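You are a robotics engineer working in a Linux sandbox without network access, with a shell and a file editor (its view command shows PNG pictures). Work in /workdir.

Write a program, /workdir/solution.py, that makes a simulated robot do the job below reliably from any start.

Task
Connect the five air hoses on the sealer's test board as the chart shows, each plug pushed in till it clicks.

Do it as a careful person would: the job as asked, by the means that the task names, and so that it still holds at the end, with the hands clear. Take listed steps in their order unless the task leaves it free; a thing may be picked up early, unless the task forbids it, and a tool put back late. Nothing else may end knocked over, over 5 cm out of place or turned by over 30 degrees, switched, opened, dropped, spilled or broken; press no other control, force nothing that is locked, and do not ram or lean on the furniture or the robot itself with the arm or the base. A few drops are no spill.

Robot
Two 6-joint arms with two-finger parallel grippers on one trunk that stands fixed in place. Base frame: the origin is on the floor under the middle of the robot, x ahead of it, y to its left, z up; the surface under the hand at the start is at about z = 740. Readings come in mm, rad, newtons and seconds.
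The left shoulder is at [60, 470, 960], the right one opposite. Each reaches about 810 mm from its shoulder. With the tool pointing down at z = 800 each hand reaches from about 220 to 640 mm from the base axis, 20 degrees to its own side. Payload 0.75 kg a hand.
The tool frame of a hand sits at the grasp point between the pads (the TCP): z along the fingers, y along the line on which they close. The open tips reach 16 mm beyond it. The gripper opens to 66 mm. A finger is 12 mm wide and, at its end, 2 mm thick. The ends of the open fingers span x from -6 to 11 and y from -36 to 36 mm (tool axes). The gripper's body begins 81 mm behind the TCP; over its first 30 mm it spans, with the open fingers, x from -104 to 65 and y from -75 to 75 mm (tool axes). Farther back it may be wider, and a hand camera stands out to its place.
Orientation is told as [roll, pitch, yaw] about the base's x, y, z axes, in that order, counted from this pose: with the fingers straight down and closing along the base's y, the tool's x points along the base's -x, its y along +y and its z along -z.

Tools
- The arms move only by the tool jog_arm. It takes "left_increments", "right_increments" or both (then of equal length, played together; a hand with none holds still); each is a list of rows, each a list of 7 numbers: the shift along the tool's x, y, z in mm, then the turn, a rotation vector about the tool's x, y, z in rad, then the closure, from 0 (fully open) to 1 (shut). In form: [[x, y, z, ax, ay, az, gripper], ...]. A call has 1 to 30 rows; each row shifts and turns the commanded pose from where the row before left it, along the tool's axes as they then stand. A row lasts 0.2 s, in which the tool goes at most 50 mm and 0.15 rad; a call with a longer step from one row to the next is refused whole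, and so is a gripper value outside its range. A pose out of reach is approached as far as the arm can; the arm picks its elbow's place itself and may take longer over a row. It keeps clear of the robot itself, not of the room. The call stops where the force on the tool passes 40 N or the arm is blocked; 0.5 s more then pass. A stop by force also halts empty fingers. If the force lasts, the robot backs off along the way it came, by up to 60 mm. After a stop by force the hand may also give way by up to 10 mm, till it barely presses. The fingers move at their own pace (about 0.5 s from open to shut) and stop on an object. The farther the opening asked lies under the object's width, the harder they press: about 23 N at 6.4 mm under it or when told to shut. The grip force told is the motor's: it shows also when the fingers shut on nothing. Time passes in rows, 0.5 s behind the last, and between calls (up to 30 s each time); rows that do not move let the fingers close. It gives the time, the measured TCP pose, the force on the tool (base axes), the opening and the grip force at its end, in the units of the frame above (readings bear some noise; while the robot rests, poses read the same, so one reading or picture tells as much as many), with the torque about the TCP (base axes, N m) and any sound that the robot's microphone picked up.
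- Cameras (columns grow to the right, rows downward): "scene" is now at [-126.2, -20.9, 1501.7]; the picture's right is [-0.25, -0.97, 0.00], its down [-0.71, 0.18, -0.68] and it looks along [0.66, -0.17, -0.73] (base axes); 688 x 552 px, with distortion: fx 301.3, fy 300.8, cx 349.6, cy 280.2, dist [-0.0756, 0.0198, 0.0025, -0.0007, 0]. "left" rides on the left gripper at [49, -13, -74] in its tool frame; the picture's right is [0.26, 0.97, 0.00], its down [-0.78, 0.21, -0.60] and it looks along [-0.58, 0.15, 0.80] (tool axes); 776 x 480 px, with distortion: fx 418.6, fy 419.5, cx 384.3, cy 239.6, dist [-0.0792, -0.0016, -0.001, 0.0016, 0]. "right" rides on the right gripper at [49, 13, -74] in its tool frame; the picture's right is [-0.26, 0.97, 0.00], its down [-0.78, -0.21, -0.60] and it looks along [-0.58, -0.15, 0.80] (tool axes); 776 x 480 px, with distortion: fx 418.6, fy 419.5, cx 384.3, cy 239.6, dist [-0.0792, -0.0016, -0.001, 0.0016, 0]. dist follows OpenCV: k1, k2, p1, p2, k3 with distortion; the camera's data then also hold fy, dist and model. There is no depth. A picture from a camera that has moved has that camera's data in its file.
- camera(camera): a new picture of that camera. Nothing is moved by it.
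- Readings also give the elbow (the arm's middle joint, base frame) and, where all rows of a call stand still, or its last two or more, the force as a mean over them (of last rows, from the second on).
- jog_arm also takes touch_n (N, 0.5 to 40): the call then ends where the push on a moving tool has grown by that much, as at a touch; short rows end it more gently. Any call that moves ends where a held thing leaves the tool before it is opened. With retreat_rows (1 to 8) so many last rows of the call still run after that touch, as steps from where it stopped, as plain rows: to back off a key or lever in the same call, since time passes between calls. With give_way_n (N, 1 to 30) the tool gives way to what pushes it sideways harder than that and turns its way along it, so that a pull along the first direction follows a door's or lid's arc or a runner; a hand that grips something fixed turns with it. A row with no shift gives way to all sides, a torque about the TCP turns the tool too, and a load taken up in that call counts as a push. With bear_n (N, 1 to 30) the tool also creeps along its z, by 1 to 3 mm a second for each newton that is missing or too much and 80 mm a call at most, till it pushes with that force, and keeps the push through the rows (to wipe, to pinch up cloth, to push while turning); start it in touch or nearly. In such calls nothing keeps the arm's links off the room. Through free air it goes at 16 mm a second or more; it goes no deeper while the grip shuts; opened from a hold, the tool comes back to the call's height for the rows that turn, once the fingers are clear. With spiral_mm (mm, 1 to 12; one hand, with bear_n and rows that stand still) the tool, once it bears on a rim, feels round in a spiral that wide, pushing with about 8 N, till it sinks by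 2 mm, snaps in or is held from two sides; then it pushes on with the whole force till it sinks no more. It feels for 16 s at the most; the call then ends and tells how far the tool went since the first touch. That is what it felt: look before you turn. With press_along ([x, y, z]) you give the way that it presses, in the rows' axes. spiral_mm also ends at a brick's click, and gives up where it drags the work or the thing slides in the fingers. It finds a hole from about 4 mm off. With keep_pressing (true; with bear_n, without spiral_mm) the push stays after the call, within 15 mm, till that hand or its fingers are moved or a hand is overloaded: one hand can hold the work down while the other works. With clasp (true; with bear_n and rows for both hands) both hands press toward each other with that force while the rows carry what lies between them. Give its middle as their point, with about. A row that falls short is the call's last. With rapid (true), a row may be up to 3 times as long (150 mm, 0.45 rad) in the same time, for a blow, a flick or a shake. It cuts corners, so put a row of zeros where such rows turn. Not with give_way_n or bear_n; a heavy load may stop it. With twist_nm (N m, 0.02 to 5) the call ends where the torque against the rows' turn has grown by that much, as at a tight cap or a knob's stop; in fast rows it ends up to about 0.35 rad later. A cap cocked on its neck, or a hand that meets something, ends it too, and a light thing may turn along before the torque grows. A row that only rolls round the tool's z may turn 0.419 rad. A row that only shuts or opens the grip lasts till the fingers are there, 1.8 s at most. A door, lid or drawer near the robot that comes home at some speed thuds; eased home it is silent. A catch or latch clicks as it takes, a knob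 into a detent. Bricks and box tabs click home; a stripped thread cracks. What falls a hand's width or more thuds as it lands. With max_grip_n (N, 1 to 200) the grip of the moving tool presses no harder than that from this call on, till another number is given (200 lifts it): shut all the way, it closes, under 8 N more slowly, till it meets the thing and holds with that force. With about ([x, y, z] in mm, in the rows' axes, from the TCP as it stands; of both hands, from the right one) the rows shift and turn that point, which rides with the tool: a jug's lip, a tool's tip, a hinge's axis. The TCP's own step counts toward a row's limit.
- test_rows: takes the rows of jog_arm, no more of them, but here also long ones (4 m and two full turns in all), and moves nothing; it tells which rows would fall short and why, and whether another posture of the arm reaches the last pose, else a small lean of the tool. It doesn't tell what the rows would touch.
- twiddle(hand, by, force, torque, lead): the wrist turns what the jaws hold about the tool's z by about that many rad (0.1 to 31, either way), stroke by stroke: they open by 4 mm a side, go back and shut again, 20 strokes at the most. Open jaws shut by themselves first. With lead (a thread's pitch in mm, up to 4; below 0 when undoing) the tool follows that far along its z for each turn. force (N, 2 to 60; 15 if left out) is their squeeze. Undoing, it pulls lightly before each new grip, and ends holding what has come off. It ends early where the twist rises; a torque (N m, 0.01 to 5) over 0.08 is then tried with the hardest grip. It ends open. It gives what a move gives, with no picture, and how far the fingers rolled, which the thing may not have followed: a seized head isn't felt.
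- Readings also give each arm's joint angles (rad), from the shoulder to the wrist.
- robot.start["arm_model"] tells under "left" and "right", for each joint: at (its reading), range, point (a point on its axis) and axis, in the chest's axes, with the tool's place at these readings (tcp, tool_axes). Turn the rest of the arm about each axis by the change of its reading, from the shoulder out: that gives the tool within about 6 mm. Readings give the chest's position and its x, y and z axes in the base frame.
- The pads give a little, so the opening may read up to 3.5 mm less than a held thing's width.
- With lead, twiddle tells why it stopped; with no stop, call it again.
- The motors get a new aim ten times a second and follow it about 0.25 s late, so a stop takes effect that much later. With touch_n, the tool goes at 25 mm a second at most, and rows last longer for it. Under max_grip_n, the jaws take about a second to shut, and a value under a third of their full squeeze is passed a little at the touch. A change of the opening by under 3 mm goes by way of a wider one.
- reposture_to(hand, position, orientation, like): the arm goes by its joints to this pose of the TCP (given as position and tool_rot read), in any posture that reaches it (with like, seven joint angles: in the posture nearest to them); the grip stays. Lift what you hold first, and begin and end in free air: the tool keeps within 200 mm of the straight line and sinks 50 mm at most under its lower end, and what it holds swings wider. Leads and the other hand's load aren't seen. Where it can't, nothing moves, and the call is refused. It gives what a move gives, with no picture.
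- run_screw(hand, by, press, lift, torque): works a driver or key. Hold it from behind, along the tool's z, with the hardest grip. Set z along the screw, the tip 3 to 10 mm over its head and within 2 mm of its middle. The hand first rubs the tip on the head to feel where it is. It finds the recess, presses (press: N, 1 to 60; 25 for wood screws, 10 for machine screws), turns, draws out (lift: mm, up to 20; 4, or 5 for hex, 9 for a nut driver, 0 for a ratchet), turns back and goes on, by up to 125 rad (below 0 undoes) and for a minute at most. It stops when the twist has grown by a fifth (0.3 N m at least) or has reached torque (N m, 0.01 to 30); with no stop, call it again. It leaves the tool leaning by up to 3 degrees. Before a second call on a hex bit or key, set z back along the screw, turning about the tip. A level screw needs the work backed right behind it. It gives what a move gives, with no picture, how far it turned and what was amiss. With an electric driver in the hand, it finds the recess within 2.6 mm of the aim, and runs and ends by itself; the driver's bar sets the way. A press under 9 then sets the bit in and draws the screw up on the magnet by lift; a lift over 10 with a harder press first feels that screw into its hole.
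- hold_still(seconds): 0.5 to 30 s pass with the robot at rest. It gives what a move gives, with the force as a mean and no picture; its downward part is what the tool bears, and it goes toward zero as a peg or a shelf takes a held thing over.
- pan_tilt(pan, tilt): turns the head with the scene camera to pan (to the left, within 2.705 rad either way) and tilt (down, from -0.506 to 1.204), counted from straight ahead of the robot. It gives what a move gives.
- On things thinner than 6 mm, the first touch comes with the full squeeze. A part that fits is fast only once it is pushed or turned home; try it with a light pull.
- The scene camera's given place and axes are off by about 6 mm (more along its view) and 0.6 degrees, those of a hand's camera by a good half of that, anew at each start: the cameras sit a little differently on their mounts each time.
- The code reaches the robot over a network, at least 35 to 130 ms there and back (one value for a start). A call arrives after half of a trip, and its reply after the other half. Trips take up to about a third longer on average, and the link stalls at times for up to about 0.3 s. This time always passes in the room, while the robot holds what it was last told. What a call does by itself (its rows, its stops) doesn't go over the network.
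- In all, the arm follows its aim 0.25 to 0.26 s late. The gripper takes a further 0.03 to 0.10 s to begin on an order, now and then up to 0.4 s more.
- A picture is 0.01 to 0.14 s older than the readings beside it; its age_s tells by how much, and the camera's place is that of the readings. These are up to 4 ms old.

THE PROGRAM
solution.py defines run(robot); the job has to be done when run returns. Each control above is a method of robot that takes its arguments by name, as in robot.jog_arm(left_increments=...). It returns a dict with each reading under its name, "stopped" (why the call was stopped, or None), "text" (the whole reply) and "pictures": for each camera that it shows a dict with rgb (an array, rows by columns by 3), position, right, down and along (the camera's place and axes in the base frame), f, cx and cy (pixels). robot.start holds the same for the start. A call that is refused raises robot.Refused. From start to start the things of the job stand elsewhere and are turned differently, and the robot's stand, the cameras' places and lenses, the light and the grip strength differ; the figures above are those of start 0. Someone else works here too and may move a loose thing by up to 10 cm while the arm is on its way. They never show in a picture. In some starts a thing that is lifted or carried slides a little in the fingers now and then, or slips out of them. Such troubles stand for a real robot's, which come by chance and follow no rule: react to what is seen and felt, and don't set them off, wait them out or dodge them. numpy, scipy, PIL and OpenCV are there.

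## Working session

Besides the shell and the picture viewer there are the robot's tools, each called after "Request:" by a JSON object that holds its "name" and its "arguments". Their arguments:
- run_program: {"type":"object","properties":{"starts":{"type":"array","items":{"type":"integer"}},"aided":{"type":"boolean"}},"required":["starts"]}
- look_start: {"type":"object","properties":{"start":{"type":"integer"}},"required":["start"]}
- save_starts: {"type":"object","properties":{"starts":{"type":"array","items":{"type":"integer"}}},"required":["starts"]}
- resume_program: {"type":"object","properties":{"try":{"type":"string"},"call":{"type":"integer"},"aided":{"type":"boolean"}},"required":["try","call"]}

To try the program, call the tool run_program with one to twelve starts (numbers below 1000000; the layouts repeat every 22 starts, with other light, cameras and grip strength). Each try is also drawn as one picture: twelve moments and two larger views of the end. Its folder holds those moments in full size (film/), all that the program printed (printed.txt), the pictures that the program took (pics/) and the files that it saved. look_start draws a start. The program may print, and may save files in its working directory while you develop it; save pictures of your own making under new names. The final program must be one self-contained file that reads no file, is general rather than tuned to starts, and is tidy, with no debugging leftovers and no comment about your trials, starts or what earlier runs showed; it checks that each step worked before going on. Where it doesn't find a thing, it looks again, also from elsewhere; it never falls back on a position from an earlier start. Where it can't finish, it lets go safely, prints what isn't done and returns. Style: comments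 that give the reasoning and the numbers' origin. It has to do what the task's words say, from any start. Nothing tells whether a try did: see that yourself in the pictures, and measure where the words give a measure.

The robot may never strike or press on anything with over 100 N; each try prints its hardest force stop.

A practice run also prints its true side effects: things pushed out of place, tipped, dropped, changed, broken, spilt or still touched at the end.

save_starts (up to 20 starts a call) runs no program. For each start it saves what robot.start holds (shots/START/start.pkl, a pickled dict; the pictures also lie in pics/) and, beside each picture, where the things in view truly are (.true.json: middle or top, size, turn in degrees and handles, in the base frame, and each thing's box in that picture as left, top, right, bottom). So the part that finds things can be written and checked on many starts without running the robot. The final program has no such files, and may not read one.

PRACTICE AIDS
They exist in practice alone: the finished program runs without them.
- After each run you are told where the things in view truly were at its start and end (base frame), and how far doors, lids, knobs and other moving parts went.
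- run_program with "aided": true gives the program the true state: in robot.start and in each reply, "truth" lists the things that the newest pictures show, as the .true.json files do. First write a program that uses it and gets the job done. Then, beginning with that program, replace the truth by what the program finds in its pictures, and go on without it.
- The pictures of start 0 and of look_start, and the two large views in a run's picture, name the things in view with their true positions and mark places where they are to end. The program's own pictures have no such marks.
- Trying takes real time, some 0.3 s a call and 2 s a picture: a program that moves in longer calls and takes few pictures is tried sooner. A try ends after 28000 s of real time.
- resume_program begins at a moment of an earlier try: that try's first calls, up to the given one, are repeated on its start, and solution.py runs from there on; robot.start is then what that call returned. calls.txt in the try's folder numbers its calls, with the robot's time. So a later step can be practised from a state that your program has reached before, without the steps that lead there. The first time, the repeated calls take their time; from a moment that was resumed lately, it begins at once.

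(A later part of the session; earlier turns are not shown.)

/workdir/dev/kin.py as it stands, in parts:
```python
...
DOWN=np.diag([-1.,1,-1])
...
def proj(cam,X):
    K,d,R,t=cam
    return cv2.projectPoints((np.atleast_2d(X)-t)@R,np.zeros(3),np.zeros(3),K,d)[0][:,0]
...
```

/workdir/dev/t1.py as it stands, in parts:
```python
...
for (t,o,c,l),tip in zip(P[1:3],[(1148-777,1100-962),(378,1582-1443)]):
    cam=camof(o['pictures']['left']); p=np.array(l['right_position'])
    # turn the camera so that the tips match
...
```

View /workdir/tmp/a.png

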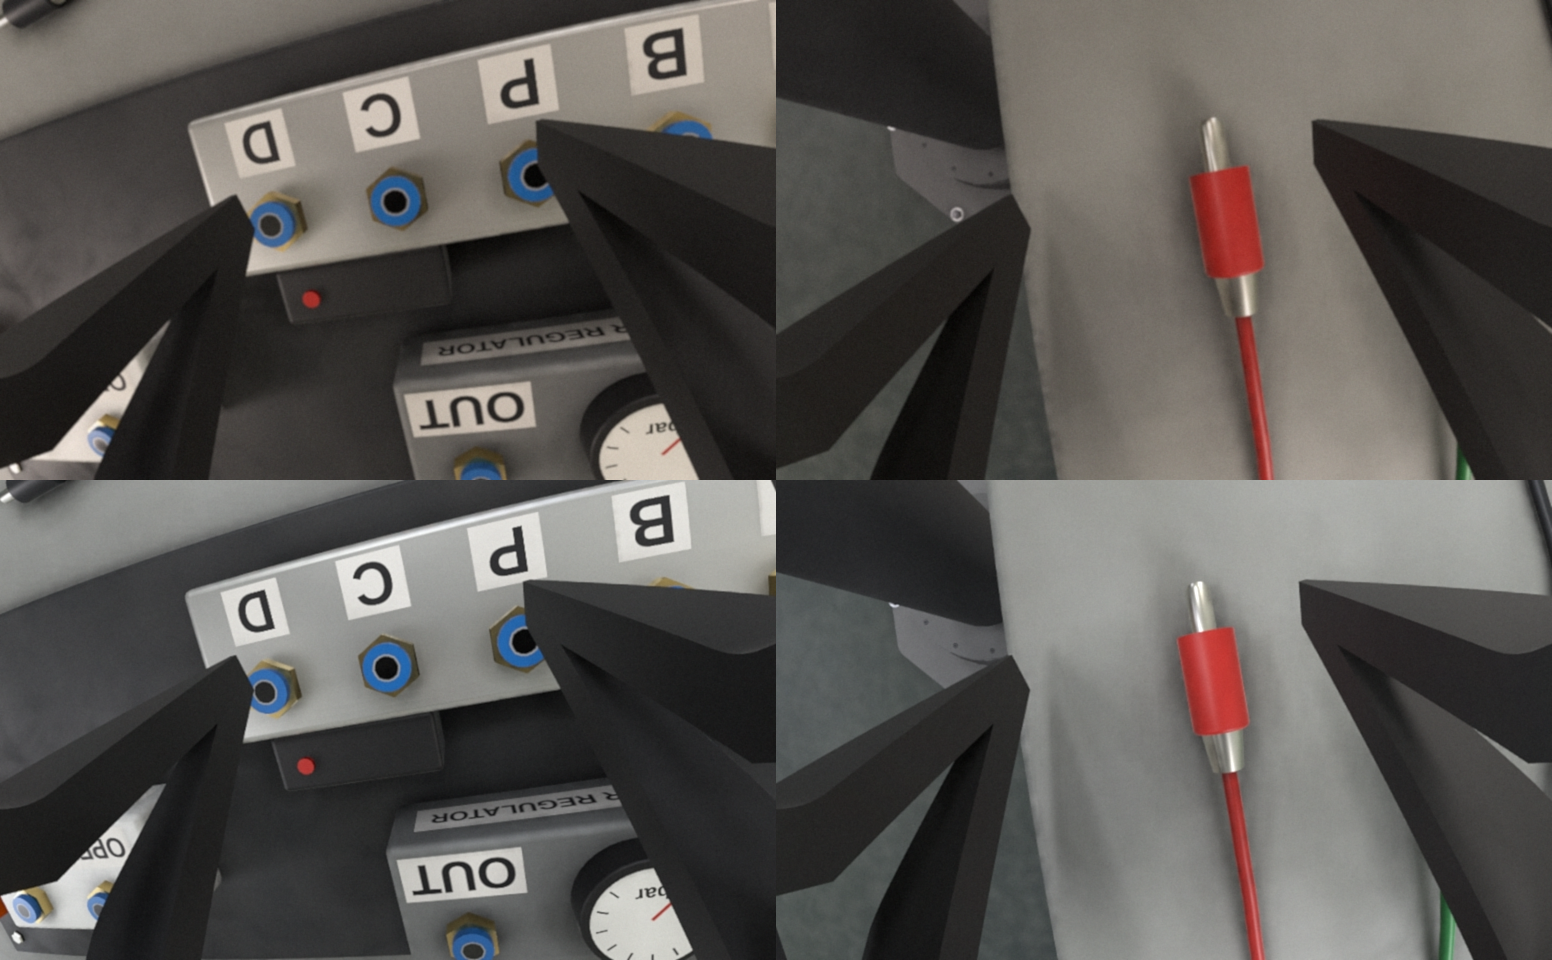

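```bash
cd /workdir/dev; cat > ortho.py <<'EOF'
from kin import *
def ortho(im,cam,f,ar,br,res=0.25,grid=10):
    a=np.arange(ar[0],ar[1],res*np.sign(ar[1]-ar[0])); b=np.arange(br[0],br[1],res*np.sign(br[1]-br[0]))
    A,B=np.meshgrid(a,b); pts=np.stack(np.broadcast_arrays(*f(A,B)),-1).reshape(-1,3).astype(float)
    uv=proj(cam,pts).reshape(*A.shape,2).astype(np.float32)
    o=cv2.remap(im,uv[...,0],uv[...,1],cv2.INTER_CUBIC); g=o.copy()
    for v in range(int(np.ceil(min(ar)/grid))*grid,int(max(ar)),grid):
        u=int(abs(v-ar[0])/res); cv2.line(g,(u,0),(u,3000),(0,255,0),1)
    for v in range(int(np.ceil(min(br)/grid))*grid,int(max(br)),grid):
        u=int(abs(v-br[0])/res); cv2.line(g,(0,u),(3000,u),(0,255,0),1)
    o=cv2.addWeighted(o,.7,g,.3,0)
    for v in range(int(np.ceil(min(ar)/grid))*grid,int(max(ar)),grid): cv2.putText(o,str(v),(int(abs(v-ar[0])/res),10),0,.35,(0,255,255))
    for v in range(int(np.ceil(min(br)/grid))*grid,int(max(br)),grid): cv2.putText(o,str(v),(0,int(abs(v-br[0])/res)),0,.35,(0,255,255))
    return o
EOF
cat > t5.py <<'EOF'
from ortho import *
import pickle
C,_,_=pickle.load(open('ba0.pkl','rb'))
I=lambda k:cv2.imread(f'../runs/004_start0/pics/{k}.png')
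top=lambda k,z,ar,br:ortho(I(k),C[k],lambda a,b:(b,a,z),ar,br)
r1=np.hstack([top('011_right',38,(70,-120),(-5,-85)),top('011_right',40,(90,-100),(90,10))])
r2=np.hstack([top('086_left',40,(330,140),(70,-40)),top('007_right',40,(-140,-330),(70,-40))])
cv2.imwrite('../tmp/a.png',np.vstack([r1,r2]))
EOF
python t5.py
```

```text
(no output)
```

View /workdir/tmp/a.png

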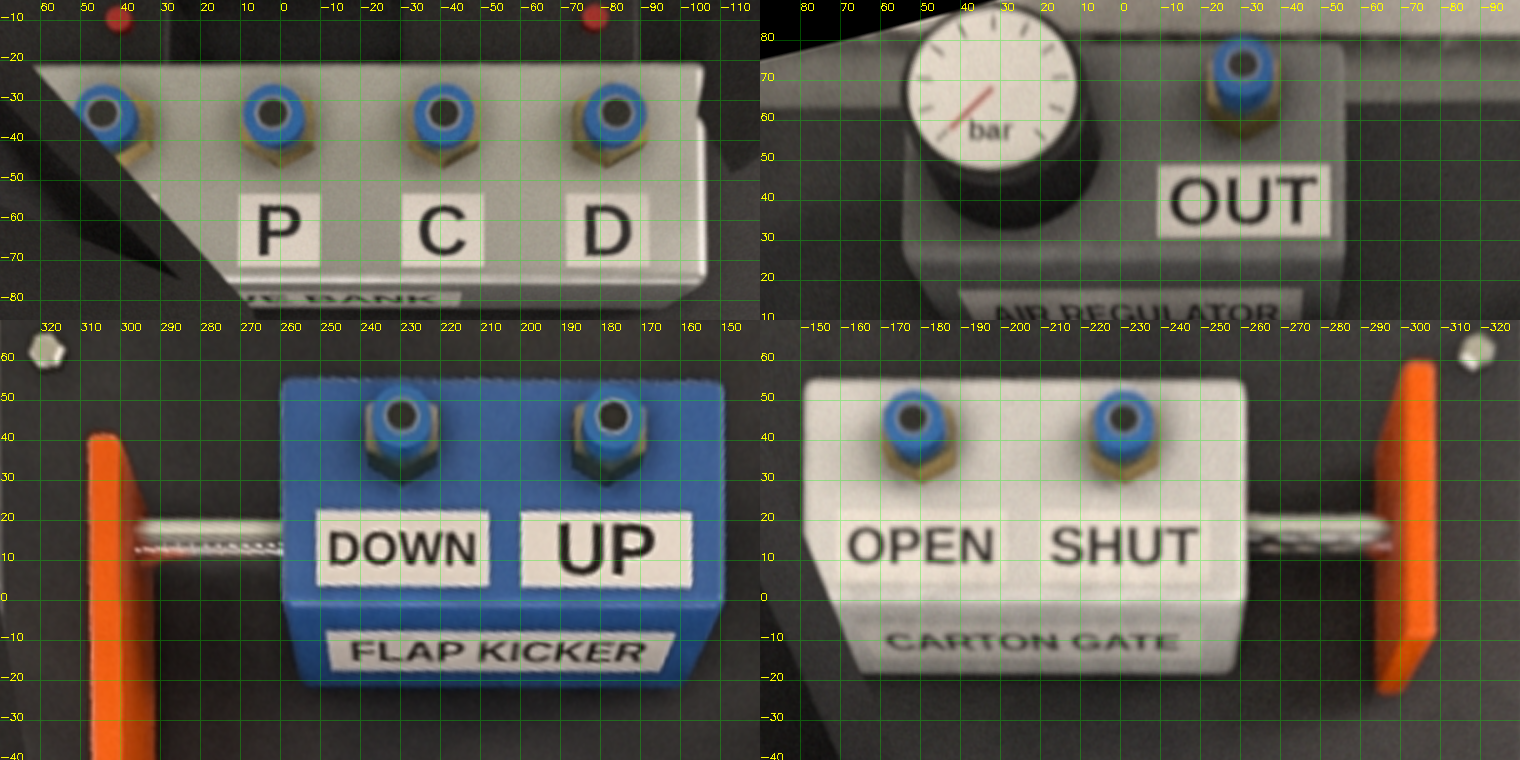

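```bash
mkdir -p /workdir/dev/src; cd /workdir/dev; cat > src/a_geometry.py <<'EOF'
import itertools

import cv2
import numpy as np
from scipy.spatial import cKDTree
from scipy.spatial.transform import Rotation

# ---------------------------------------------------------------------------
# Geometry.  Lengths are in mm, angles in rad; a pose is a 4 x 4 matrix.
# ---------------------------------------------------------------------------

EX, EY, EZ = np.eye(3)
DEG = np.pi / 180


def unit(v):
    v = np.asarray(v, float)
    return v / np.maximum(np.linalg.norm(v, axis=-1, keepdims=True), 1e-9)


def norm(v):
    return np.linalg.norm(v, axis=-1)


def rot(vector):
    return cv2.Rodrigues(np.asarray(vector, float))[0]


def rotvec(matrix):
    return Rotation.from_matrix(matrix).as_rotvec()


def wrap(angle):
    return (angle + np.pi) % (2 * np.pi) - np.pi


def pose(axes=None, place=(0, 0, 0)):
    out = np.eye(4)
    if axes is not None:
        out[:3, :3] = axes
    out[:3, 3] = place
    return out


def inverse(frame):
    return pose(frame[:3, :3].T, -frame[:3, :3].T @ frame[:3, 3])


def apply(frame, points):
    return np.asarray(points, float) @ frame[:3, :3].T + frame[:3, 3]


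def shifted(frame, by):
    return pose(frame[:3, :3], frame[:3, 3] + by)


def nudge(step):
    """The pose made of a rotation vector and a shift (six numbers)."""
    return pose(rot(step[:3]), step[3:])


def step_between(a, b):
    """The six numbers with which a @ nudge(step) gives b."""
    between = inverse(a) @ b
    return np.r_[rotvec(between[:3, :3]), between[:3, 3]]


def blend(a, b, share):
    return a @ nudge(share * step_between(a, b))


def axes_from(z, x_near):
    """Right-handed axes with this z, and x as near to x_near as may be."""
    z = unit(z)
    y = unit(np.cross(z, x_near))
    return np.column_stack([np.cross(y, z), y, z])


def spread(turn, shift):
    """Covariance of a nudge from its standard deviations."""
    return np.diag(np.r_[np.broadcast_to(turn, 3), np.broadcast_to(shift, 3)] ** 2.0)

EOF
cat > src/b_edges.py <<'EOF'

# ---------------------------------------------------------------------------
# Fitting a known shape to the edges in a picture.  Glare whites out whole
# faces, so shapes are found by their many edges and not by patches of colour.
# ---------------------------------------------------------------------------

# How the colour (red, green, blue) inside an edge differs from that outside.
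BRIGHTER = np.array([1, 1, 1]) / 3
DARKER = -BRIGHTER
BLUER = np.array([-0.8, -0.2, 1.0])
REDDER = np.array([1.0, -0.5, -0.5])
GREENER = np.array([-0.7, 1.0, -0.3])
YELLOWER = np.array([0.6, 0.4, -1.0])
ANY_CHANGE = np.zeros(3)

# One point on an edge: `round` is the radius of a rounded edge or of a
# cylinder about `at`, `slack` how far the true edge may lie from the model's.
EDGE = np.dtype([("at", float, 3), ("along", float, 3), ("out", float, 3),
                 ("tint", float, 3), ("round", float), ("slack", float)])


def edge_points(at, along, out, tint, rounding=0.0, slack=0.1):
    points = np.zeros(len(at), EDGE)
    for key, value in zip(EDGE.names, (at, along, out, tint, rounding, slack)):
        points[key] = value
    return points


def line_edge(a, b, out, tint, spacing, rounding=0.0, slack=0.1):
    a, b = np.asarray(a, float), np.asarray(b, float)
    count = max(2, int(norm(b - a) / spacing))
    shares = (np.arange(count) + 0.7) / (count + 0.4)
    return edge_points(a + shares[:, None] * (b - a), unit(b - a), out, tint, rounding, slack)


def rectangle_edge(middle, half_u, half_v, tint, spacing, slack=0.1):
    middle = np.asarray(middle, float)
    return np.concatenate([
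        line_edge(middle + u - v, middle + u + v, unit(u), tint, spacing, slack=slack)
        for u, v in ((half_u, half_v), (-half_u, half_v), (half_v, half_u), (-half_v, half_u))])


def circle_edge(middle, radius, tint, count, slack=0.1):
    """A circle about the z axis."""
    angles = (np.arange(count) + 0.5) * 2 * np.pi / count
    out = np.column_stack([np.cos(angles), np.sin(angles), 0 * angles])
    return edge_points(middle + radius * out, np.cross(EZ, out), out, tint, slack=slack)


def cylinder_sides(foot, top, radius, eye, tint, spacing, slack=0.1):
    across = unit(np.cross(np.subtract(top, foot), eye - foot))
    return np.concatenate([line_edge(foot, top, sign * across, tint, spacing, radius, slack)
                           for sign in (1, -1)])


def cylinder_outline(foot, height, radius, eye, tint, count):
    """The outline of an upright cylinder as the eye sees it."""
    foot = np.asarray(foot, float)
    top = foot + height * EZ
    parts = [cylinder_sides(foot, top, radius, eye, tint, 2 * np.pi * radius / count)]
    for middle, cap in ((foot, -EZ), (top, EZ)):
        rim = circle_edge(middle, radius, tint, count)
        to_eye = eye - rim["at"]
        rim = rim[(to_eye @ cap > 0) != (np.sum(to_eye * rim["out"], 1) > 0)]
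        rim["out"] += cap
        parts.append(rim)
    return np.concatenate(parts)


def box_outline(low, high, eye, tint, spacing, rounding, slack):
    """The edges of a box that part a face turned to the eye from one turned away."""
    ends = np.array([np.add(low, rounding), np.subtract(high, rounding)])
    parts = [np.zeros(0, EDGE)]
    for k, first, second in itertools.product(range(3), (0, 1), (0, 1)):
        i, j = (k + 1) % 3, (k + 2) % 3
        a, b, out = ends[0].copy(), ends[1].copy(), np.zeros(3)
        a[i] = b[i] = ends[first, i]
        a[j] = b[j] = ends[second, j]
        out[i], out[j] = 2 * first - 1, 2 * second - 1
        if ((eye - a)[i] * out[i] > 0) != ((eye - a)[j] * out[j] > 0):
            parts.append(line_edge(a, b, out, tint, spacing, rounding, slack))
    return np.concatenate(parts)


def hidden_by_box(points, eye, low, high):
    """Which points the box hides from the eye (slab test)."""
    way = eye - points
    way = np.where(np.abs(way) < 1e-9, 1e-9, way)
    a, b = (low - points) / way, (high - points) / way
    enter, leave = np.minimum(a, b).max(1), np.maximum(a, b).min(1)
    return (leave > np.maximum(enter, 0)) & (enter < 1)


class View:
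    """A picture with its lens; `frame` is the camera's pose in the base frame."""

    def __init__(self, picture):
        self.rgb = cv2.GaussianBlur(np.asarray(picture["rgb"], np.float32), (0, 0), 0.7)
        self.height, self.width = self.rgb.shape[:2]
        self.focal = np.array([picture["f"], picture.get("fy", picture["f"])], float)
        self.centre = np.array([picture["cx"], picture["cy"]], float)
        self.dist = np.array(picture.get("dist", np.zeros(5)), float)
        self.frame = pose(axes_from(picture["along"], picture["right"]), picture["position"])
        self.open = np.ones((self.height, self.width), np.uint8)   # 0 where a finger is

    def pixels(self, points):
        """Pixels of points given in the camera's frame (OpenCV's lens model)."""
        x, y = np.moveaxis(points[..., :2] / np.maximum(points[..., 2:], 1.0), -1, 0)
        k1, k2, p1, p2, k3 = self.dist
        r2 = np.minimum(x * x + y * y, 3.0)   # the polynomial folds back far outside
        gain = 1 + r2 * (k1 + r2 * (k2 + r2 * k3))
        near = r2 < 3.0
        u = x * gain + near * (2 * p1 * x * y + p2 * (r2 + 2 * x * x))
        v = y * gain + near * (p1 * (r2 + 2 * y * y) + 2 * p2 * x * y)
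        return np.stack([u, v], -1) * self.focal + self.centre

    def project(self, points):
        return self.pixels(apply(inverse(self.frame), points))

    def rays(self, pixels):
        lens = np.array([[self.focal[0], 0, self.centre[0]],
                         [0, self.focal[1], self.centre[1]], [0, 0, 1]])
        flat = cv2.undistortPoints(np.array(pixels, float).reshape(-1, 1, 2), lens, self.dist)
        return unit(np.c_[flat[:, 0], np.ones(len(flat))]) @ self.frame[:3, :3].T

    def on_level(self, pixels, z):
        rays, eye = self.rays(pixels), self.frame[:3, 3]
        return eye + rays * ((z - eye[2]) / rays[:, 2:])

    def shows(self, pixels):
        """Which pixels lie in the picture and not behind a finger."""
        u, v = np.moveaxis(np.rint(np.clip(pixels, -1e5, 1e5)).astype(int), -1, 0)
        inside = (u >= 2) & (u < self.width - 2) & (v >= 2) & (v < self.height - 2)
        return inside & (self.open[np.where(inside, v, 0), np.where(inside, u, 0)] > 0)

    def colours(self, pixels):
        grid = np.clip(pixels, -1e4, 1e4).astype(np.float32)
        rows = grid.reshape(len(grid), -1, 2)
        found = cv2.remap(self.rgb, rows, None, cv2.INTER_LINEAR, borderMode=cv2.BORDER_REPLICATE)
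        return found.reshape(grid.shape[:-1] + (3,))


class Fit:
    """Fits a shape's pose in the camera's frame, from a guess and its covariance.

    `shape(eye)` gives the edges seen from a place in the shape's frame.  The
    covariance is that of a nudge of the frame `pivot`, which carries the shape.
    After run(): `frame`, its covariance `cov`, `support` (edge points found
    where they should be) and `share` (their part of all that could be seen).
    """

    def __init__(self, view, shape, guess, cov, pivot=None):
        self.view, self.shape, self.prior = view, shape, cov
        self.pivot = guess if pivot is None else pivot
        self.offset = inverse(self.pivot) @ guess
        self.frame, self.cov, self.step = guess, cov, np.zeros(6)
        self.support = self.share = 0.0
        self.score = -np.inf

    def _frame(self, step):
        return self.pivot @ nudge(step) @ self.offset

    def _layout(self, step, margin):
        """The edges near the picture, their pixels, outward normals and Jacobian."""
        frame, view = self._frame(step), self.view
        eye = inverse(frame)[:3, 3]
        edges = self.shape(eye)
        side = unit(np.cross(edges["along"], edges["at"] - eye))
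        side *= np.where(np.sum(side * edges["out"], 1) < 0, -1, 1)[:, None]
        at = edges["at"] + side * edges["round"][:, None]
        seen = apply(frame, at)
        pixels = view.pixels(seen)
        size = np.array([view.width, view.height])
        keep = (seen[:, 2] > 30) & np.all(np.abs(pixels - size / 2) < size / 2 + margin, 1)
        edges, at, side, pixels = edges[keep], at[keep], side[keep], pixels[keep]
        along = unit(view.pixels(apply(frame, at + 0.05 * edges["along"])) - pixels)
        normals = along[:, ::-1] * [1, -1]
        outward = view.pixels(apply(frame, at + 0.05 * side)) - pixels
        normals *= np.where(np.sum(normals * outward, 1) < 0, -1, 1)[:, None]
        jacobian = np.stack([view.pixels(apply(self._frame(step + change), at)) - pixels
                             for change in 1e-4 * np.eye(6)], -1) / 1e-4
        slack = np.hypot(0.4, edges["slack"] * view.focal[0] / seen[keep, 2])
        return edges, pixels, normals, jacobian, slack

    def _candidates(self, count):
        """Coarse-to-fine beam search over the poses that the covariance allows."""
        edges, pixels, normals, jacobian, _ = self._layout(np.zeros(6), 40)
        if len(edges) < 8:
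            return []
        # Axes of the search: a step of 1 along one moves the edges by 1 px (rms).
        root = np.linalg.cholesky(self.prior)
        motion = jacobian.reshape(-1, 6) @ root
        variance, directions = np.linalg.eigh(motion.T @ motion / len(edges))
        sigma = np.sqrt(np.maximum(variance, 1e-9))
        basis = root @ directions / sigma
        stride = 2.0
        while np.prod(2 * np.rint(2.8 * sigma / stride) + 1) > 9000:
            stride *= 1.2
        beam = np.array(list(itertools.product(
            *[stride * np.arange(-n, n + 1) for n in np.rint(2.8 * sigma / stride)])))
        while True:
            some = thinned(pixels, normals, max(4.0, stride))
            moves = (jacobian[some] @ basis).astype(np.float32)
            score = self._blurred_score(edges[some], pixels[some], normals[some],
                                        moves, beam, stride)
            score -= 0.25 * np.sum((beam / sigma) ** 2, 1)
            if stride <= 2.0:
                return best_apart(beam, score, 5.0, count) @ basis.T
            beam = best_apart(beam, score, 1.2 * stride, 14)
            stride = max(2.0, stride / 1.8)
            around = [s for s in itertools.product(*[(-1, 0, 1) if 3 * s > stride else (0,)
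                                                     for s in sigma])
                      if np.count_nonzero(s) <= 3]
            beam = (beam[:, None] + stride * np.array(around)).reshape(-1, 6)

    def _blurred_score(self, edges, pixels, normals, moves, beam, stride):
        view, blur = self.view, 0.6 * stride
        weight = cv2.GaussianBlur(view.open.astype(np.float32), (0, 0), blur)[..., None]
        soft = cv2.GaussianBlur(view.rgb * view.open[..., None], (0, 0), blur) / (weight + 1e-4)
        score = np.zeros(len(beam))
        for tint in np.unique(edges["tint"], axis=0):
            own = np.all(edges["tint"] == tint, 1)
            plane = soft @ (tint if tint.any() else BRIGHTER).astype(np.float32)
            # Slope times 2.5 * blur is the height of the step in grey levels.
            slopes = [np.pad(cv2.Sobel(plane, cv2.CV_32F, dx, 1 - dx) * view.open, 1).ravel()
                      * (2.5 * blur / 8) for dx in (1, 0)]
            at = pixels[own].astype(np.float32)[..., None] + moves[own] @ beam.T.astype(np.float32)
            index = (np.clip(at[:, 1] + 1.5, 0, view.height + 1).astype(np.int32) * (view.width + 2)
                     + np.clip(at[:, 0] + 1.5, 0, view.width + 1).astype(np.int32))
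            way = normals[own].astype(np.float32)
            drop = -(slopes[0][index] * way[:, :1] + slopes[1][index] * way[:, 1:])
            strength = drop / (np.abs(drop) + 20)
            score += (np.maximum(strength, 0.4 * strength) if tint.any()
                      else 0.6 * np.abs(strength)).sum(0)
        return score

    def _measure(self, edges, pixels, normals, reach):
        """For each edge point: the offset to the picture's edge, and trust in it."""
        offsets = np.arange(-reach - 2, reach + 3)
        ends = pixels[:, None] + normals[:, None] * offsets[:, None]
        along = normals[:, None, ::-1] * [1, -1]
        profile = sum(self.view.colours(ends + k * along) for k in (-1.2, 0, 1.2)) / 3
        change = profile[:, :-2] - profile[:, 2:]
        drop = np.where(edges["tint"].any(1)[:, None],
                        np.einsum("nsc,nc->ns", change, edges["tint"]), norm(change) / 1.7)
        before, here, after = drop[:, :-2], drop[:, 1:-1], drop[:, 2:]
        offsets, shown = offsets[2:-2], self.view.shows(ends[:, 2:-2])
        trust = (here >= before) * (here > after) * (here > 3) * shown * here / (np.abs(here) + 6)
        best = np.argmax(trust * np.exp(-0.5 * (offsets / reach) ** 2), 1)
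        pick = np.arange(len(best)), best
        bend = np.maximum(2 * here[pick] - before[pick] - after[pick], 1e-6)
        between = np.clip(0.5 * (after[pick] - before[pick]) / bend, -0.5, 0.5)
        return offsets[best] + between, trust[pick], shown[:, reach]

    def _refine(self, step):
        """Robust Gauss-Newton from this step; keeps the result if it is the best so far."""
        stiffness = np.linalg.inv(self.prior)
        for reach in (5, 3, 2):
            edges, pixels, normals, jacobian, slack = self._layout(step, 0)
            if len(edges) < 8:
                return
            offset, trust, shown = self._measure(edges, pixels, normals, reach)
            rows = np.einsum("nu,nuk->nk", normals, jacobian)
            change = np.zeros(6)
            for width in (reach, 0.6 * reach, 0.4 * reach, 0.3 * reach):
                miss = offset - rows @ change
                weight = trust / slack ** 2 / (1 + (miss / (width + slack)) ** 2) ** 2
                # Neighbouring points share their errors: each counts a quarter.
                normal = 0.25 * (rows.T * weight) @ rows + stiffness
                change = np.linalg.solve(normal, 0.25 * (rows.T * weight) @ offset
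                                         - stiffness @ step)
            step = step + change
        agree = trust * np.exp(-0.5 * ((offset - rows @ change) / (1.5 * slack)) ** 2)
        score = agree.sum() - 0.15 * shown.sum() - 0.5 * step @ stiffness @ step
        if score > self.score:
            self.score, self.step, self.frame = score, step, self._frame(step)
            self.cov = np.linalg.inv(normal)
            self.support, self.share = agree.sum(), agree.sum() / max(shown.sum(), 1)
            self.edges, self.agree = edges[shown], agree[shown]

    def run(self, tries=3):
        for step in self._candidates(tries):
            self._refine(step)
        return self


def thinned(pixels, normals, cell):
    """Indices of about one edge point per cell and direction, 450 at the most."""
    quadrant = np.rint(np.arctan2(normals[:, 1], normals[:, 0]) * 2 / np.pi) % 4
    index = np.unique(np.c_[np.floor(pixels / cell), quadrant], axis=0, return_index=True)[1]
    return index[np.linspace(0, len(index) - 1, min(len(index), 450)).astype(int)]


def best_apart(points, score, distance, count):
    """The best-scoring points that lie at least this far from each other."""
    kept, score = [], score.astype(float)
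    while len(kept) < count and np.isfinite(score.max()):
        kept.append(points[np.argmax(score)])
        score[norm(points - kept[-1]) < distance] = -np.inf
    return np.array(kept)

EOF
cat > src/c_shapes.py <<'EOF'

# ---------------------------------------------------------------------------
# The things, measured by photogrammetry from the hand cameras.
# Board frame: origin on the table under the board's middle, x away from the
# robot, y to the left, z up.
# ---------------------------------------------------------------------------

PLATE = (np.array([-99.0, -340, 0]), np.array([99.0, 340, 8]))
BLOCKS = {  # low corner, high corner, colour against the plate
    "valve bank": ((-77, -105, 8), (-21, 105, 38), BRIGHTER),
    "regulator": ((24, -55, 8), (80, 55, 40), BRIGHTER),
    "kicker": ((-1, 150, 8), (55, 260, 40), BLUER),
    "gate": ((-1, -260, 8), (55, -150, 40), BRIGHTER),
    "kicker paddle": ((-48, 300, 10), (42, 308, 40), REDDER),
    "gate paddle": ((-8, -308, 10), (62, -300, 40), REDDER),
}
SOCKETS = {  # the middle of each mouth
    "valve A": (-37, 80, 47), "valve B": (-37, 40, 47), "valve P": (-37, 0, 47),
    "valve C": (-37, -40, 47), "valve D": (-37, -80, 47), "regulator OUT": (64, -30, 49),
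    "kicker UP": (37.5, 180, 49), "kicker DOWN": (37.5, 230, 49),
    "gate OPEN": (37.5, -180, 49), "gate SHUT": (37.5, -230, 49),
}
COLLAR_RADIUS, COLLAR_HEIGHT, MOUTH_RADIUS, SOCKET_HEIGHT = 7.0, 4.0, 4.0, 9.0
LABEL_AHEAD, LABEL_HALF = 25.0, (9.0, 10.0, 22.0)
GAUGE, GAUGE_RADIUS = np.array([52.0, 27, 54]), 20.5


def board_edges(eye):
    parts = [box_outline(*PLATE, eye, DARKER, 12, 1.0, 1.0),
             circle_edge(GAUGE, GAUGE_RADIUS, BRIGHTER, 32, 0.2)]
    for low, high, tint in BLOCKS.values():
        parts.append(box_outline(low, high, eye, tint, 6, 2.0, 0.6))
    for name, mouth in SOCKETS.items():
        mouth = np.array(mouth, float)
        half_width = LABEL_HALF[1 if name.startswith("valve") else 2]
        parts += [cylinder_outline(mouth - COLLAR_HEIGHT * EZ, COLLAR_HEIGHT, COLLAR_RADIUS,
                                   eye, BLUER, 24),
                  circle_edge(mouth, MOUTH_RADIUS, -BLUER, 12),
                  rectangle_edge(mouth - [LABEL_AHEAD, 0, SOCKET_HEIGHT], LABEL_HALF[0] * EX,
                                 half_width * EY, BRIGHTER, 3.9)]
    edges = np.concatenate(parts)
    for low, high, _ in BLOCKS.values():
        edges = edges[~hidden_by_box(edges["at"], eye, np.add(low, 2.2), np.subtract(high, 2.2))]
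    return edges

# Fingers, in the tool frame, for the finger on the +y side with the jaws shut.
FINGER_TIP = np.array([[7.0, 1.0, 16], [-3.0, 1.0, 16]])
FINGER_BACK = np.array([[7.0, 3.0, 16], [18.0, 16.0, -15]])
FINGER_FRONT = np.array([[-3.0, 1.0, 16], [-17.0, 3.5, -30]])
FINGER_HULL = np.array([[7, 1, 16], [-3, 1, 16], [7, 3, 16], [-3, 3, 16], [18,16,-15],
                        [28, 4, -48], [-24, 4, -48], [24, 23, -34], [-20, 23, -34],
                        [28, 26, -48], [-24, 26, -48], [22, 5, -75], [-22, 5, -75],
                        [22, 26, -75], [-22, 26, -75]], float)


def on_finger(points, sign, opening):
    return (points + opening / 2 * EY) * [1, sign, 1]


def finger_edges(opening):
    return np.concatenate([
        line_edge(*on_finger(ends, sign, opening), np.multiply(out, [1, sign, 1]), DARKER, spacing)
        for sign in (1, -1)
        for ends, out, spacing in ((FINGER_TIP, (0, -1, 1), 1.03), (FINGER_BACK, (1, 1, 1), 1.53),
                                   (FINGER_FRONT, (-1, -1, 0), 2.03))])


def mask_fingers(view, mount, opening):
    """Marks what the fingers hide; `mount` is the camera's pose in the tool frame."""
    pairs = np.array(list(itertools.combinations(FINGER_HULL, 2)))
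    filled = np.concatenate([pairs[:, 0] * s + pairs[:, 1] * (1 - s) for s in np.linspace(0, 1, 7)])
    for sign in (1, -1):
        seen = apply(inverse(mount), on_finger(filled, sign, opening))
        seen = seen[norm(seen[:, :2]) < 1.7 * seen[:, 2]]
        hull = cv2.convexHull(np.rint(view.pixels(seen)).astype(np.int32))
        cv2.fillConvexPoly(view.open, hull, 0)
        cv2.polylines(view.open, [hull], True, 0, 7)

EOF
cat > lib.py <<'EOF'
import glob,os,pickle,json,time,sys
_d=os.path.dirname(os.path.abspath(__file__))
for _f in sorted(glob.glob(_d+'/src/*.py')): exec(compile(open(_f).read(),_f,'exec'))
np.set_printoptions(precision=2,suppress=True,linewidth=170)
def rpypose(o,h): return pose(Rotation.from_euler('xyz',o[h+'_tool_rot']).as_matrix()@np.diag([-1.,1,-1]),o[h+'_position'])
def draw(view,*fits,mask=True):
    im=np.clip(view.rgb[...,::-1],0,255).astype(np.uint8).copy()
    if mask:
        cs,_=cv2.findContours(1-view.open,cv2.RETR_LIST,cv2.CHAIN_APPROX_NONE); cv2.drawContours(im,cs,-1,(255,0,255),1)
    for f in fits:
        if f is None: continue
        e,p,n,j,s=f._layout(f.step,0)
        if not len(e): continue
        off,tr,sh=f._measure(e,p,n,2)
        for q,o,t,v in zip(p,off,tr,sh):
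            if v: cv2.circle(im,tuple(np.rint(q*8).astype(int)),7,(0,255,0) if t>0 and abs(o)<1 else (0,0,255),-1,cv2.LINE_AA,3)
    return im
def sheet(ims,cols,path='/workdir/tmp/a.png',sc=1):
    ims=[cv2.resize(i,None,fx=sc,fy=sc,interpolation=cv2.INTER_AREA) for i in ims]
    H=max(i.shape[0] for i in ims);W=max(i.shape[1] for i in ims)
    ims=[np.pad(i,((0,H-i.shape[0]),(0,W-i.shape[1]),(0,0))) for i in ims]
    while len(ims)%cols: ims.append(ims[0]*0)
    cv2.imwrite(path,np.vstack([np.hstack(ims[i:i+cols]) for i in range(0,len(ims),cols)]))
EOF
cat > t6.py <<'EOF'
import lib
from lib import *
from scipy.optimize import least_squares
# finger model
data=[]
for s in list(range(24))+[30]:
    d=pickle.load(open(f'../shots/{s}/start.pkl','rb'))
    for h in ('left','right'):
        v=View(d['pictures'][h]); data.append(((s,h),v,inverse(rpypose(d,h))@v.frame,d[h+'_gripper_width']))
for s in (0,22):
    for t,o,c,l in pickle.load(open(f'../runs/005_start{s}/log.pkl','rb')):
        if 'home' in t:
            h=t.split()[1]; v=View(o['pictures'][h]); data.append(((s,h),v,[d[2] for d in data if d[0]==(s,h)][0],l[h+'_gripper_width']))
keys=sorted({d[0] for d in data})
def setp(x):
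    lib.FINGER_TIP=np.array([[x[0],x[1],16],[x[2],x[1],16]]); lib.FINGER_FRONT=np.array([[x[2],x[1],16],[x[3],x[4],-30]]); lib.FINGER_BACK=np.array([[x[0],x[5],16],[x[6],x[7],-15]])
x=np.array([7,1,-3,-17,3.5,3,18,16.])
ims=[]
for k,v,m,w in data[:2]+data[-3:]+data[2:3]:
    f=Fit(v,lambda eye:finger_edges(w),inverse(m),spread(.5*DEG,3.5),np.eye(4)).run()
    print(k,w,f.step,f.share); ims.append(draw(v,f))
sheet(ims,2)
pickle.dump(data,open('/tmp/fdata.pkl','wb'))
EOF
python t6.py
```

```text
(0, 'left') 66.0 [ 0.   -0.   -0.01 -0.37  0.11  2.66] 0.4125959633886906
(0, 'right') 66.0 [-0.    0.   -0.   -3.42  0.5   3.44] 0.3772869391268178
(22, 'right') 13.0 [ 0.    0.01  0.02 -2.74 -4.39  7.02] 0.3872971863259135
(22, 'left') 33.0 [ 0.   -0.01 -0.01  0.33 -4.39  9.58] 0.4185001699546006
(22, 'left') 13.0 [ 0.01 -0.01 -0.03 -0.2  -2.07  5.73] 0.32022055740666144
(1, 'left') 66.0 [-0.02  0.01 -0.01 -1.48 -2.77 -3.11] 0.33773559238578976
```

View /workdir/tmp/a.png

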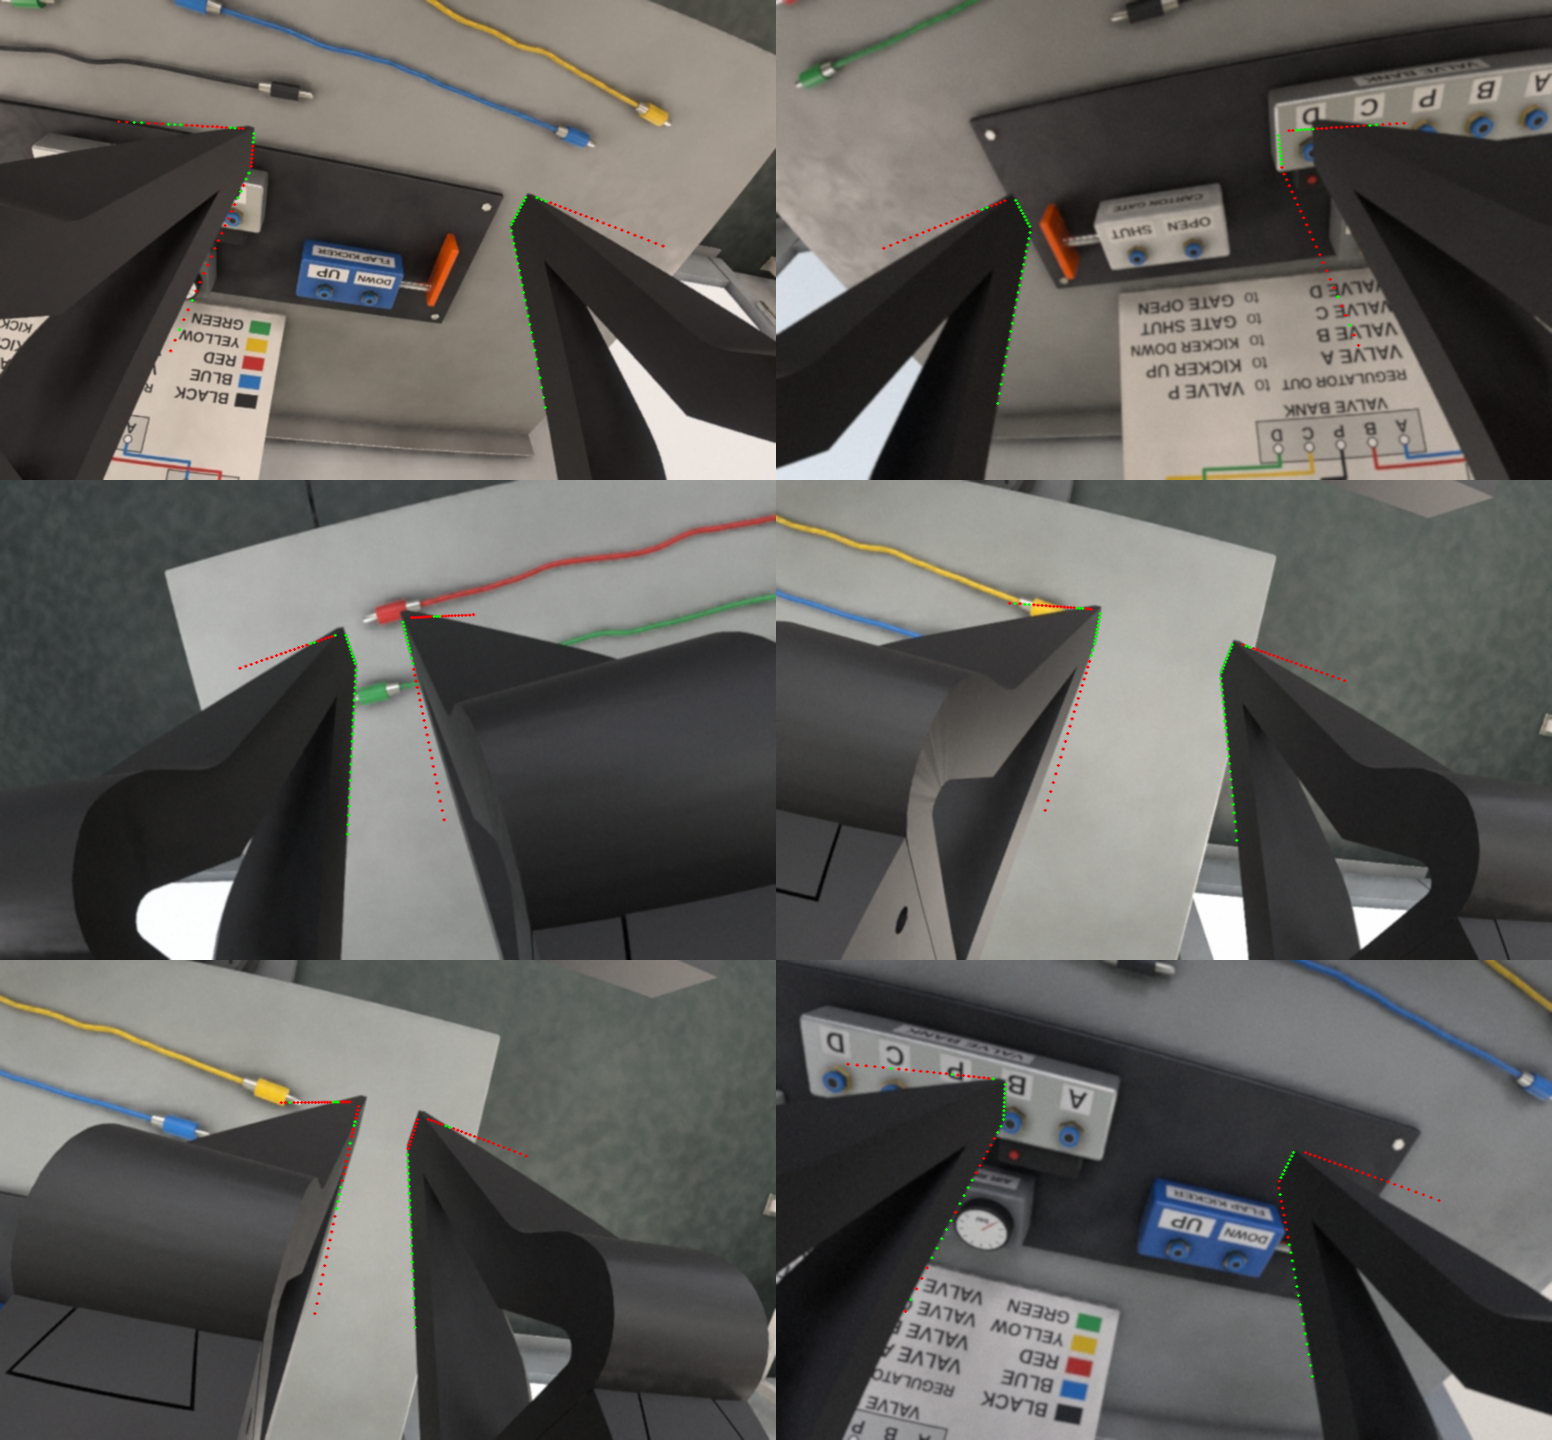

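```bash
cd /workdir/dev; cat > t7.py <<'EOF'
import lib
from lib import *
from scipy.optimize import least_squares
data=pickle.load(open('/tmp/fdata.pkl','rb'))
keys=sorted({d[0] for d in data})
def setp(x):
    lib.FINGER_TIP=np.array([[x[0],x[1],16],[x[2],x[1],16]]); lib.FINGER_FRONT=np.array([[x[2],x[1],16],[x[3],x[4],-30]]); lib.FINGER_BACK=np.array([[x[0],x[5],16],[x[6],x[7],-15]])
x=np.array([7,1,-3,-17,3.5,3,18,16.])
man=[(data[-2],[(-1,'T0',324,126),(-1,'B',143,157),(-1,'F',315,180),(-1,'F',240,360),(1,'T0',459,161),(1,'T1',445,195),(1,'B',664,290),(1,'F',479,475)]),
(data[-1],[(-1,'T0',366,136),(-1,'B',203,173),(-1,'F',300,380),(1,'T0',420,151),(1,'T1',408,186),(1,'B',590,275),(1,'F',420,478)]),
(data[0],[(-1,'T0',253,127),(-1,'B',0,165),(-1,'F',103,478),(1,'T0',528,194),(1,'T1',511,226),(1,'B',776,343),(1,'F',557,478)])]
def dist(v,F,w,sg,kind,uv):
    E={'T':lib.FINGER_TIP,'B':lib.FINGER_BACK,'F':lib.FINGER_FRONT}[kind[0]]
    P=apply(F,on_finger(E,sg,w))
    if len(kind)>1: return v.pixels(P[int(kind[1])])-uv[0]
    r=v.rays(uv)@v.frame[:3,:3]
    return r@unit(np.cross(P[0],P[1]))*420
def res(p):
    setp(p); r=[p[8:]/2,(p[:8]-x)/10]
    for i,((k,v,m,w),pts) in enumerate(man):
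        F=shifted(inverse(m),p[8:11] if i<2 else p[11:14])
        r+=[dist(v,F,w,sg,kind,np.array([[a,b]],float)) for sg,kind,a,b in pts]
    return np.concatenate(r)
s=least_squares(res,np.r_[x,np.zeros(6)],loss='soft_l1'); x=s.x[:8]; print(s.x,np.std(s.fun))
for it in range(2):
    setp(x); obs=[]; st={}
    for k,v,m,w in data:
        f=Fit(v,lambda eye:finger_edges(w),inverse(m),spread(.5*DEG,3.5),np.eye(4)).run()
        if f.share<.4: print('skip',k,f.share); continue
        st[k]=f.step
        for sg in (1,-1):
            for kind,E,out,sp in (('T',lib.FINGER_TIP,(0,-1,1),1),('B',lib.FINGER_BACK,(1,1,1),2),('F',lib.FINGER_FRONT,(-1,-1,0),3)):
                f.shape=lambda eye:line_edge(*on_finger(E,sg,w),np.multiply(out,[1,sg,1]),DARKER,sp)
                e,p,n,j,_=f._layout(f.step,0); off,tr,sh=f._measure(e,p,n,2)
                if (tr>.6).any(): obs.append((k,m,w,sg,kind,v.rays((p+n*off[:,None])[tr>.6])@v.frame[:3,:3]))
    ks=list(st)
    def res(p):
        setp(p); S=dict(zip(ks,p[8:].reshape(-1,6))); r=[(p[8:].reshape(-1,6)/[.004,.004,.004,2,2,4]).ravel()]; Fs={}
        for k,m,w,sg,kind,ry in obs:
            if k not in Fs: Fs[k]=nudge(S[k])@inverse(m)
            P=apply(Fs[k],on_finger({'T':lib.FINGER_TIP,'B':lib.FINGER_BACK,'F':lib.FINGER_FRONT}[kind],sg,w))
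            r.append(ry@unit(np.cross(P[0],P[1]))*420/.3)
        return np.concatenate(r)
    s=least_squares(res,np.r_[x,np.ravel([st[k] for k in ks])],loss='soft_l1',x_scale='jac',max_nfev=6); x=s.x[:8]
    S=s.x[8:].reshape(-1,6); S[:,:3]/=DEG; print(x,np.median(abs(s.fun))*.3,S.mean(0),S.std(0))
M={k:m for k,v,m,w in data}
for h in ('left','right'):
    T=np.array([(M[k]@inverse(nudge(np.r_[s[:3]*DEG,s[3:]])))[:3,3] for k,s in zip(ks,S) if k[1]==h]); G=np.array([M[k][:3,3] for k in ks if k[1]==h]); print(h,T.mean(0),T.std(0),G.mean(0),G.std(0))
EOF
time python t7.py
```

```text
[  8.07  -0.08  -1.76 -17.17   4.07  -9.5   11.66  18.67  -0.82  -2.31   0.6   -0.95   1.12  -0.37] 1.814070828899635
skip (1, 'left') 0.3462505917627557
skip (3, 'left') 0.39766129118389826
skip (6, 'left') 0.3926273214391789
skip (9, 'right') 0.39797007486516445
skip (14, 'left') 0.3695947093143574
skip (15, 'right') 0.3952410521765742
skip (21, 'right') 0.3802758773753884
skip (0, 'left') 0.3999877372273557
[  8.29  -0.07  -1.86 -17.18   4.07  -8.91  11.55  18.15] 0.23430230590015366 [ 0.41  0.06 -0.11  0.17 -2.11 -0.56] [0.22 0.28 0.46 1.92 1.98 4.17]
skip (1, 'left') 0.38652035743593877
[  8.37  -0.08  -1.83 -17.23   4.08  -8.51  11.52  17.8 ] 0.19584630367532 [ 0.41  0.03 -0.08  0.22 -1.91 -0.71] [0.17 0.39 0.41 1.84 1.87 3.97]
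left [ 46.6  -12.18 -73.57] [2.12 2.08 4.23] [ 48.32 -12.92 -72.7 ] [1.33 0.99 0.26]
right [ 46.78  11.6  -74.79] [2.4  1.69 2.82] [ 48.58  12.79 -74.48] [0.21 0.3  0.2 ]
real	0m23.836s
user	0m24.439s
sys	0m0.895s
```

```bash
cd /workdir/dev; python - <<'EOF'
import re
s=open('src/c_shapes.py').read()
a=s.index('def finger_edges'); b=s.index('def mask_fingers')
s=s[:a]+'''def finger_edges(opening, eye):
    """The camera sits off the middle: it sees the far finger's inside, the near one's back."""
    parts = []
    for sign in (1, -1):
        upper = FINGER_BACK if sign * eye[1] > 0 else FINGER_INSIDE
        for ends, out, spacing in ((FINGER_TIP, (0, -1, 1), 1.0), (upper, (1, 0, 1), 1.5),
                                   (FINGER_FRONT, (-1, -1, 0), 2.0)):
            parts.append(line_edge(*on_finger(ends, sign, opening), np.multiply(out, [1, sign, 1]),
                                   DARKER, spacing))
    return np.concatenate(parts)


'''+s[b:]
s=s.replace("FINGER_FRONT =","FINGER_INSIDE = np.array([[7.0, 1.0, 16], [18.0, 3.0, -15]])\nFINGER_FRONT =")
open('src/c_shapes.py','w').write(s)
t=open('t7.py').read()
t=t.replace("[x[6],x[7],-15]])","[x[6],x[7],-15]]); lib.FINGER_INSIDE=np.array([[x[0],x[1],16],[x[8],x[1]+(x[4]-x[1])*31/46,-15]])").replace("18,16.]","18,16.,18]")
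t=t.replace("'F':lib","'I':lib.FINGER_INSIDE,'F':lib").replace(",(1,'B',664,290)","").replace(",(1,'B',590,275)","").replace("(1,'B',776","(1,'I',776")
t=t.replace("[8:11]","[9:12]").replace("[11:14]","[12:15]").replace("[8:]","[9:]").replace("[:8]","[:9]").replace("finger_edges(w)","finger_edges(w,eye)")
t=t.replace("('B',lib.FINGER_BACK,(1,1,1),2)","('B',lib.FINGER_BACK,(1,0,1),2) if sg*m[1,3]>0 else ('I',lib.FINGER_INSIDE,(1,0,1),2)").replace("                f.shape=","                if kind=='I' and w<60: continue\n                f.shape=")
open('t7.py','w').write(t)
EOF
python t7.py
```

```text
[  8.05  -0.07  -1.79 -17.25   4.07  -3.29  12.01  18.91  17.31  -0.77  -2.37   0.69  -1.01   1.13  -0.39] 1.164310012616264
[  8.08  -0.03  -1.86 -17.27   4.09  -2.48  11.9   18.65  17.27] 0.23596345581255757 [ 0.26 -0.06 -0.02 -0.11  0.17 -3.33] [0.38 0.36 0.48 2.42 1.91 3.78]
[  8.08  -0.03  -1.87 -17.28   4.09  -2.43  11.89  18.62  17.26] 0.2148596574076169 [ 0.2  -0.04 -0.04 -0.14  0.04 -3.29] [0.33 0.41 0.5  2.51 1.97 3.87]
left [ 46.87 -11.23 -71.18] [2.23 2.18 4.19] [ 48.36 -12.86 -72.7 ] [1.31 1.02 0.26]
right [ 46.84  11.37 -70.67] [2.01 2.25 2.89] [ 48.58  12.79 -74.48] [0.21 0.3  0.2 ]
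```

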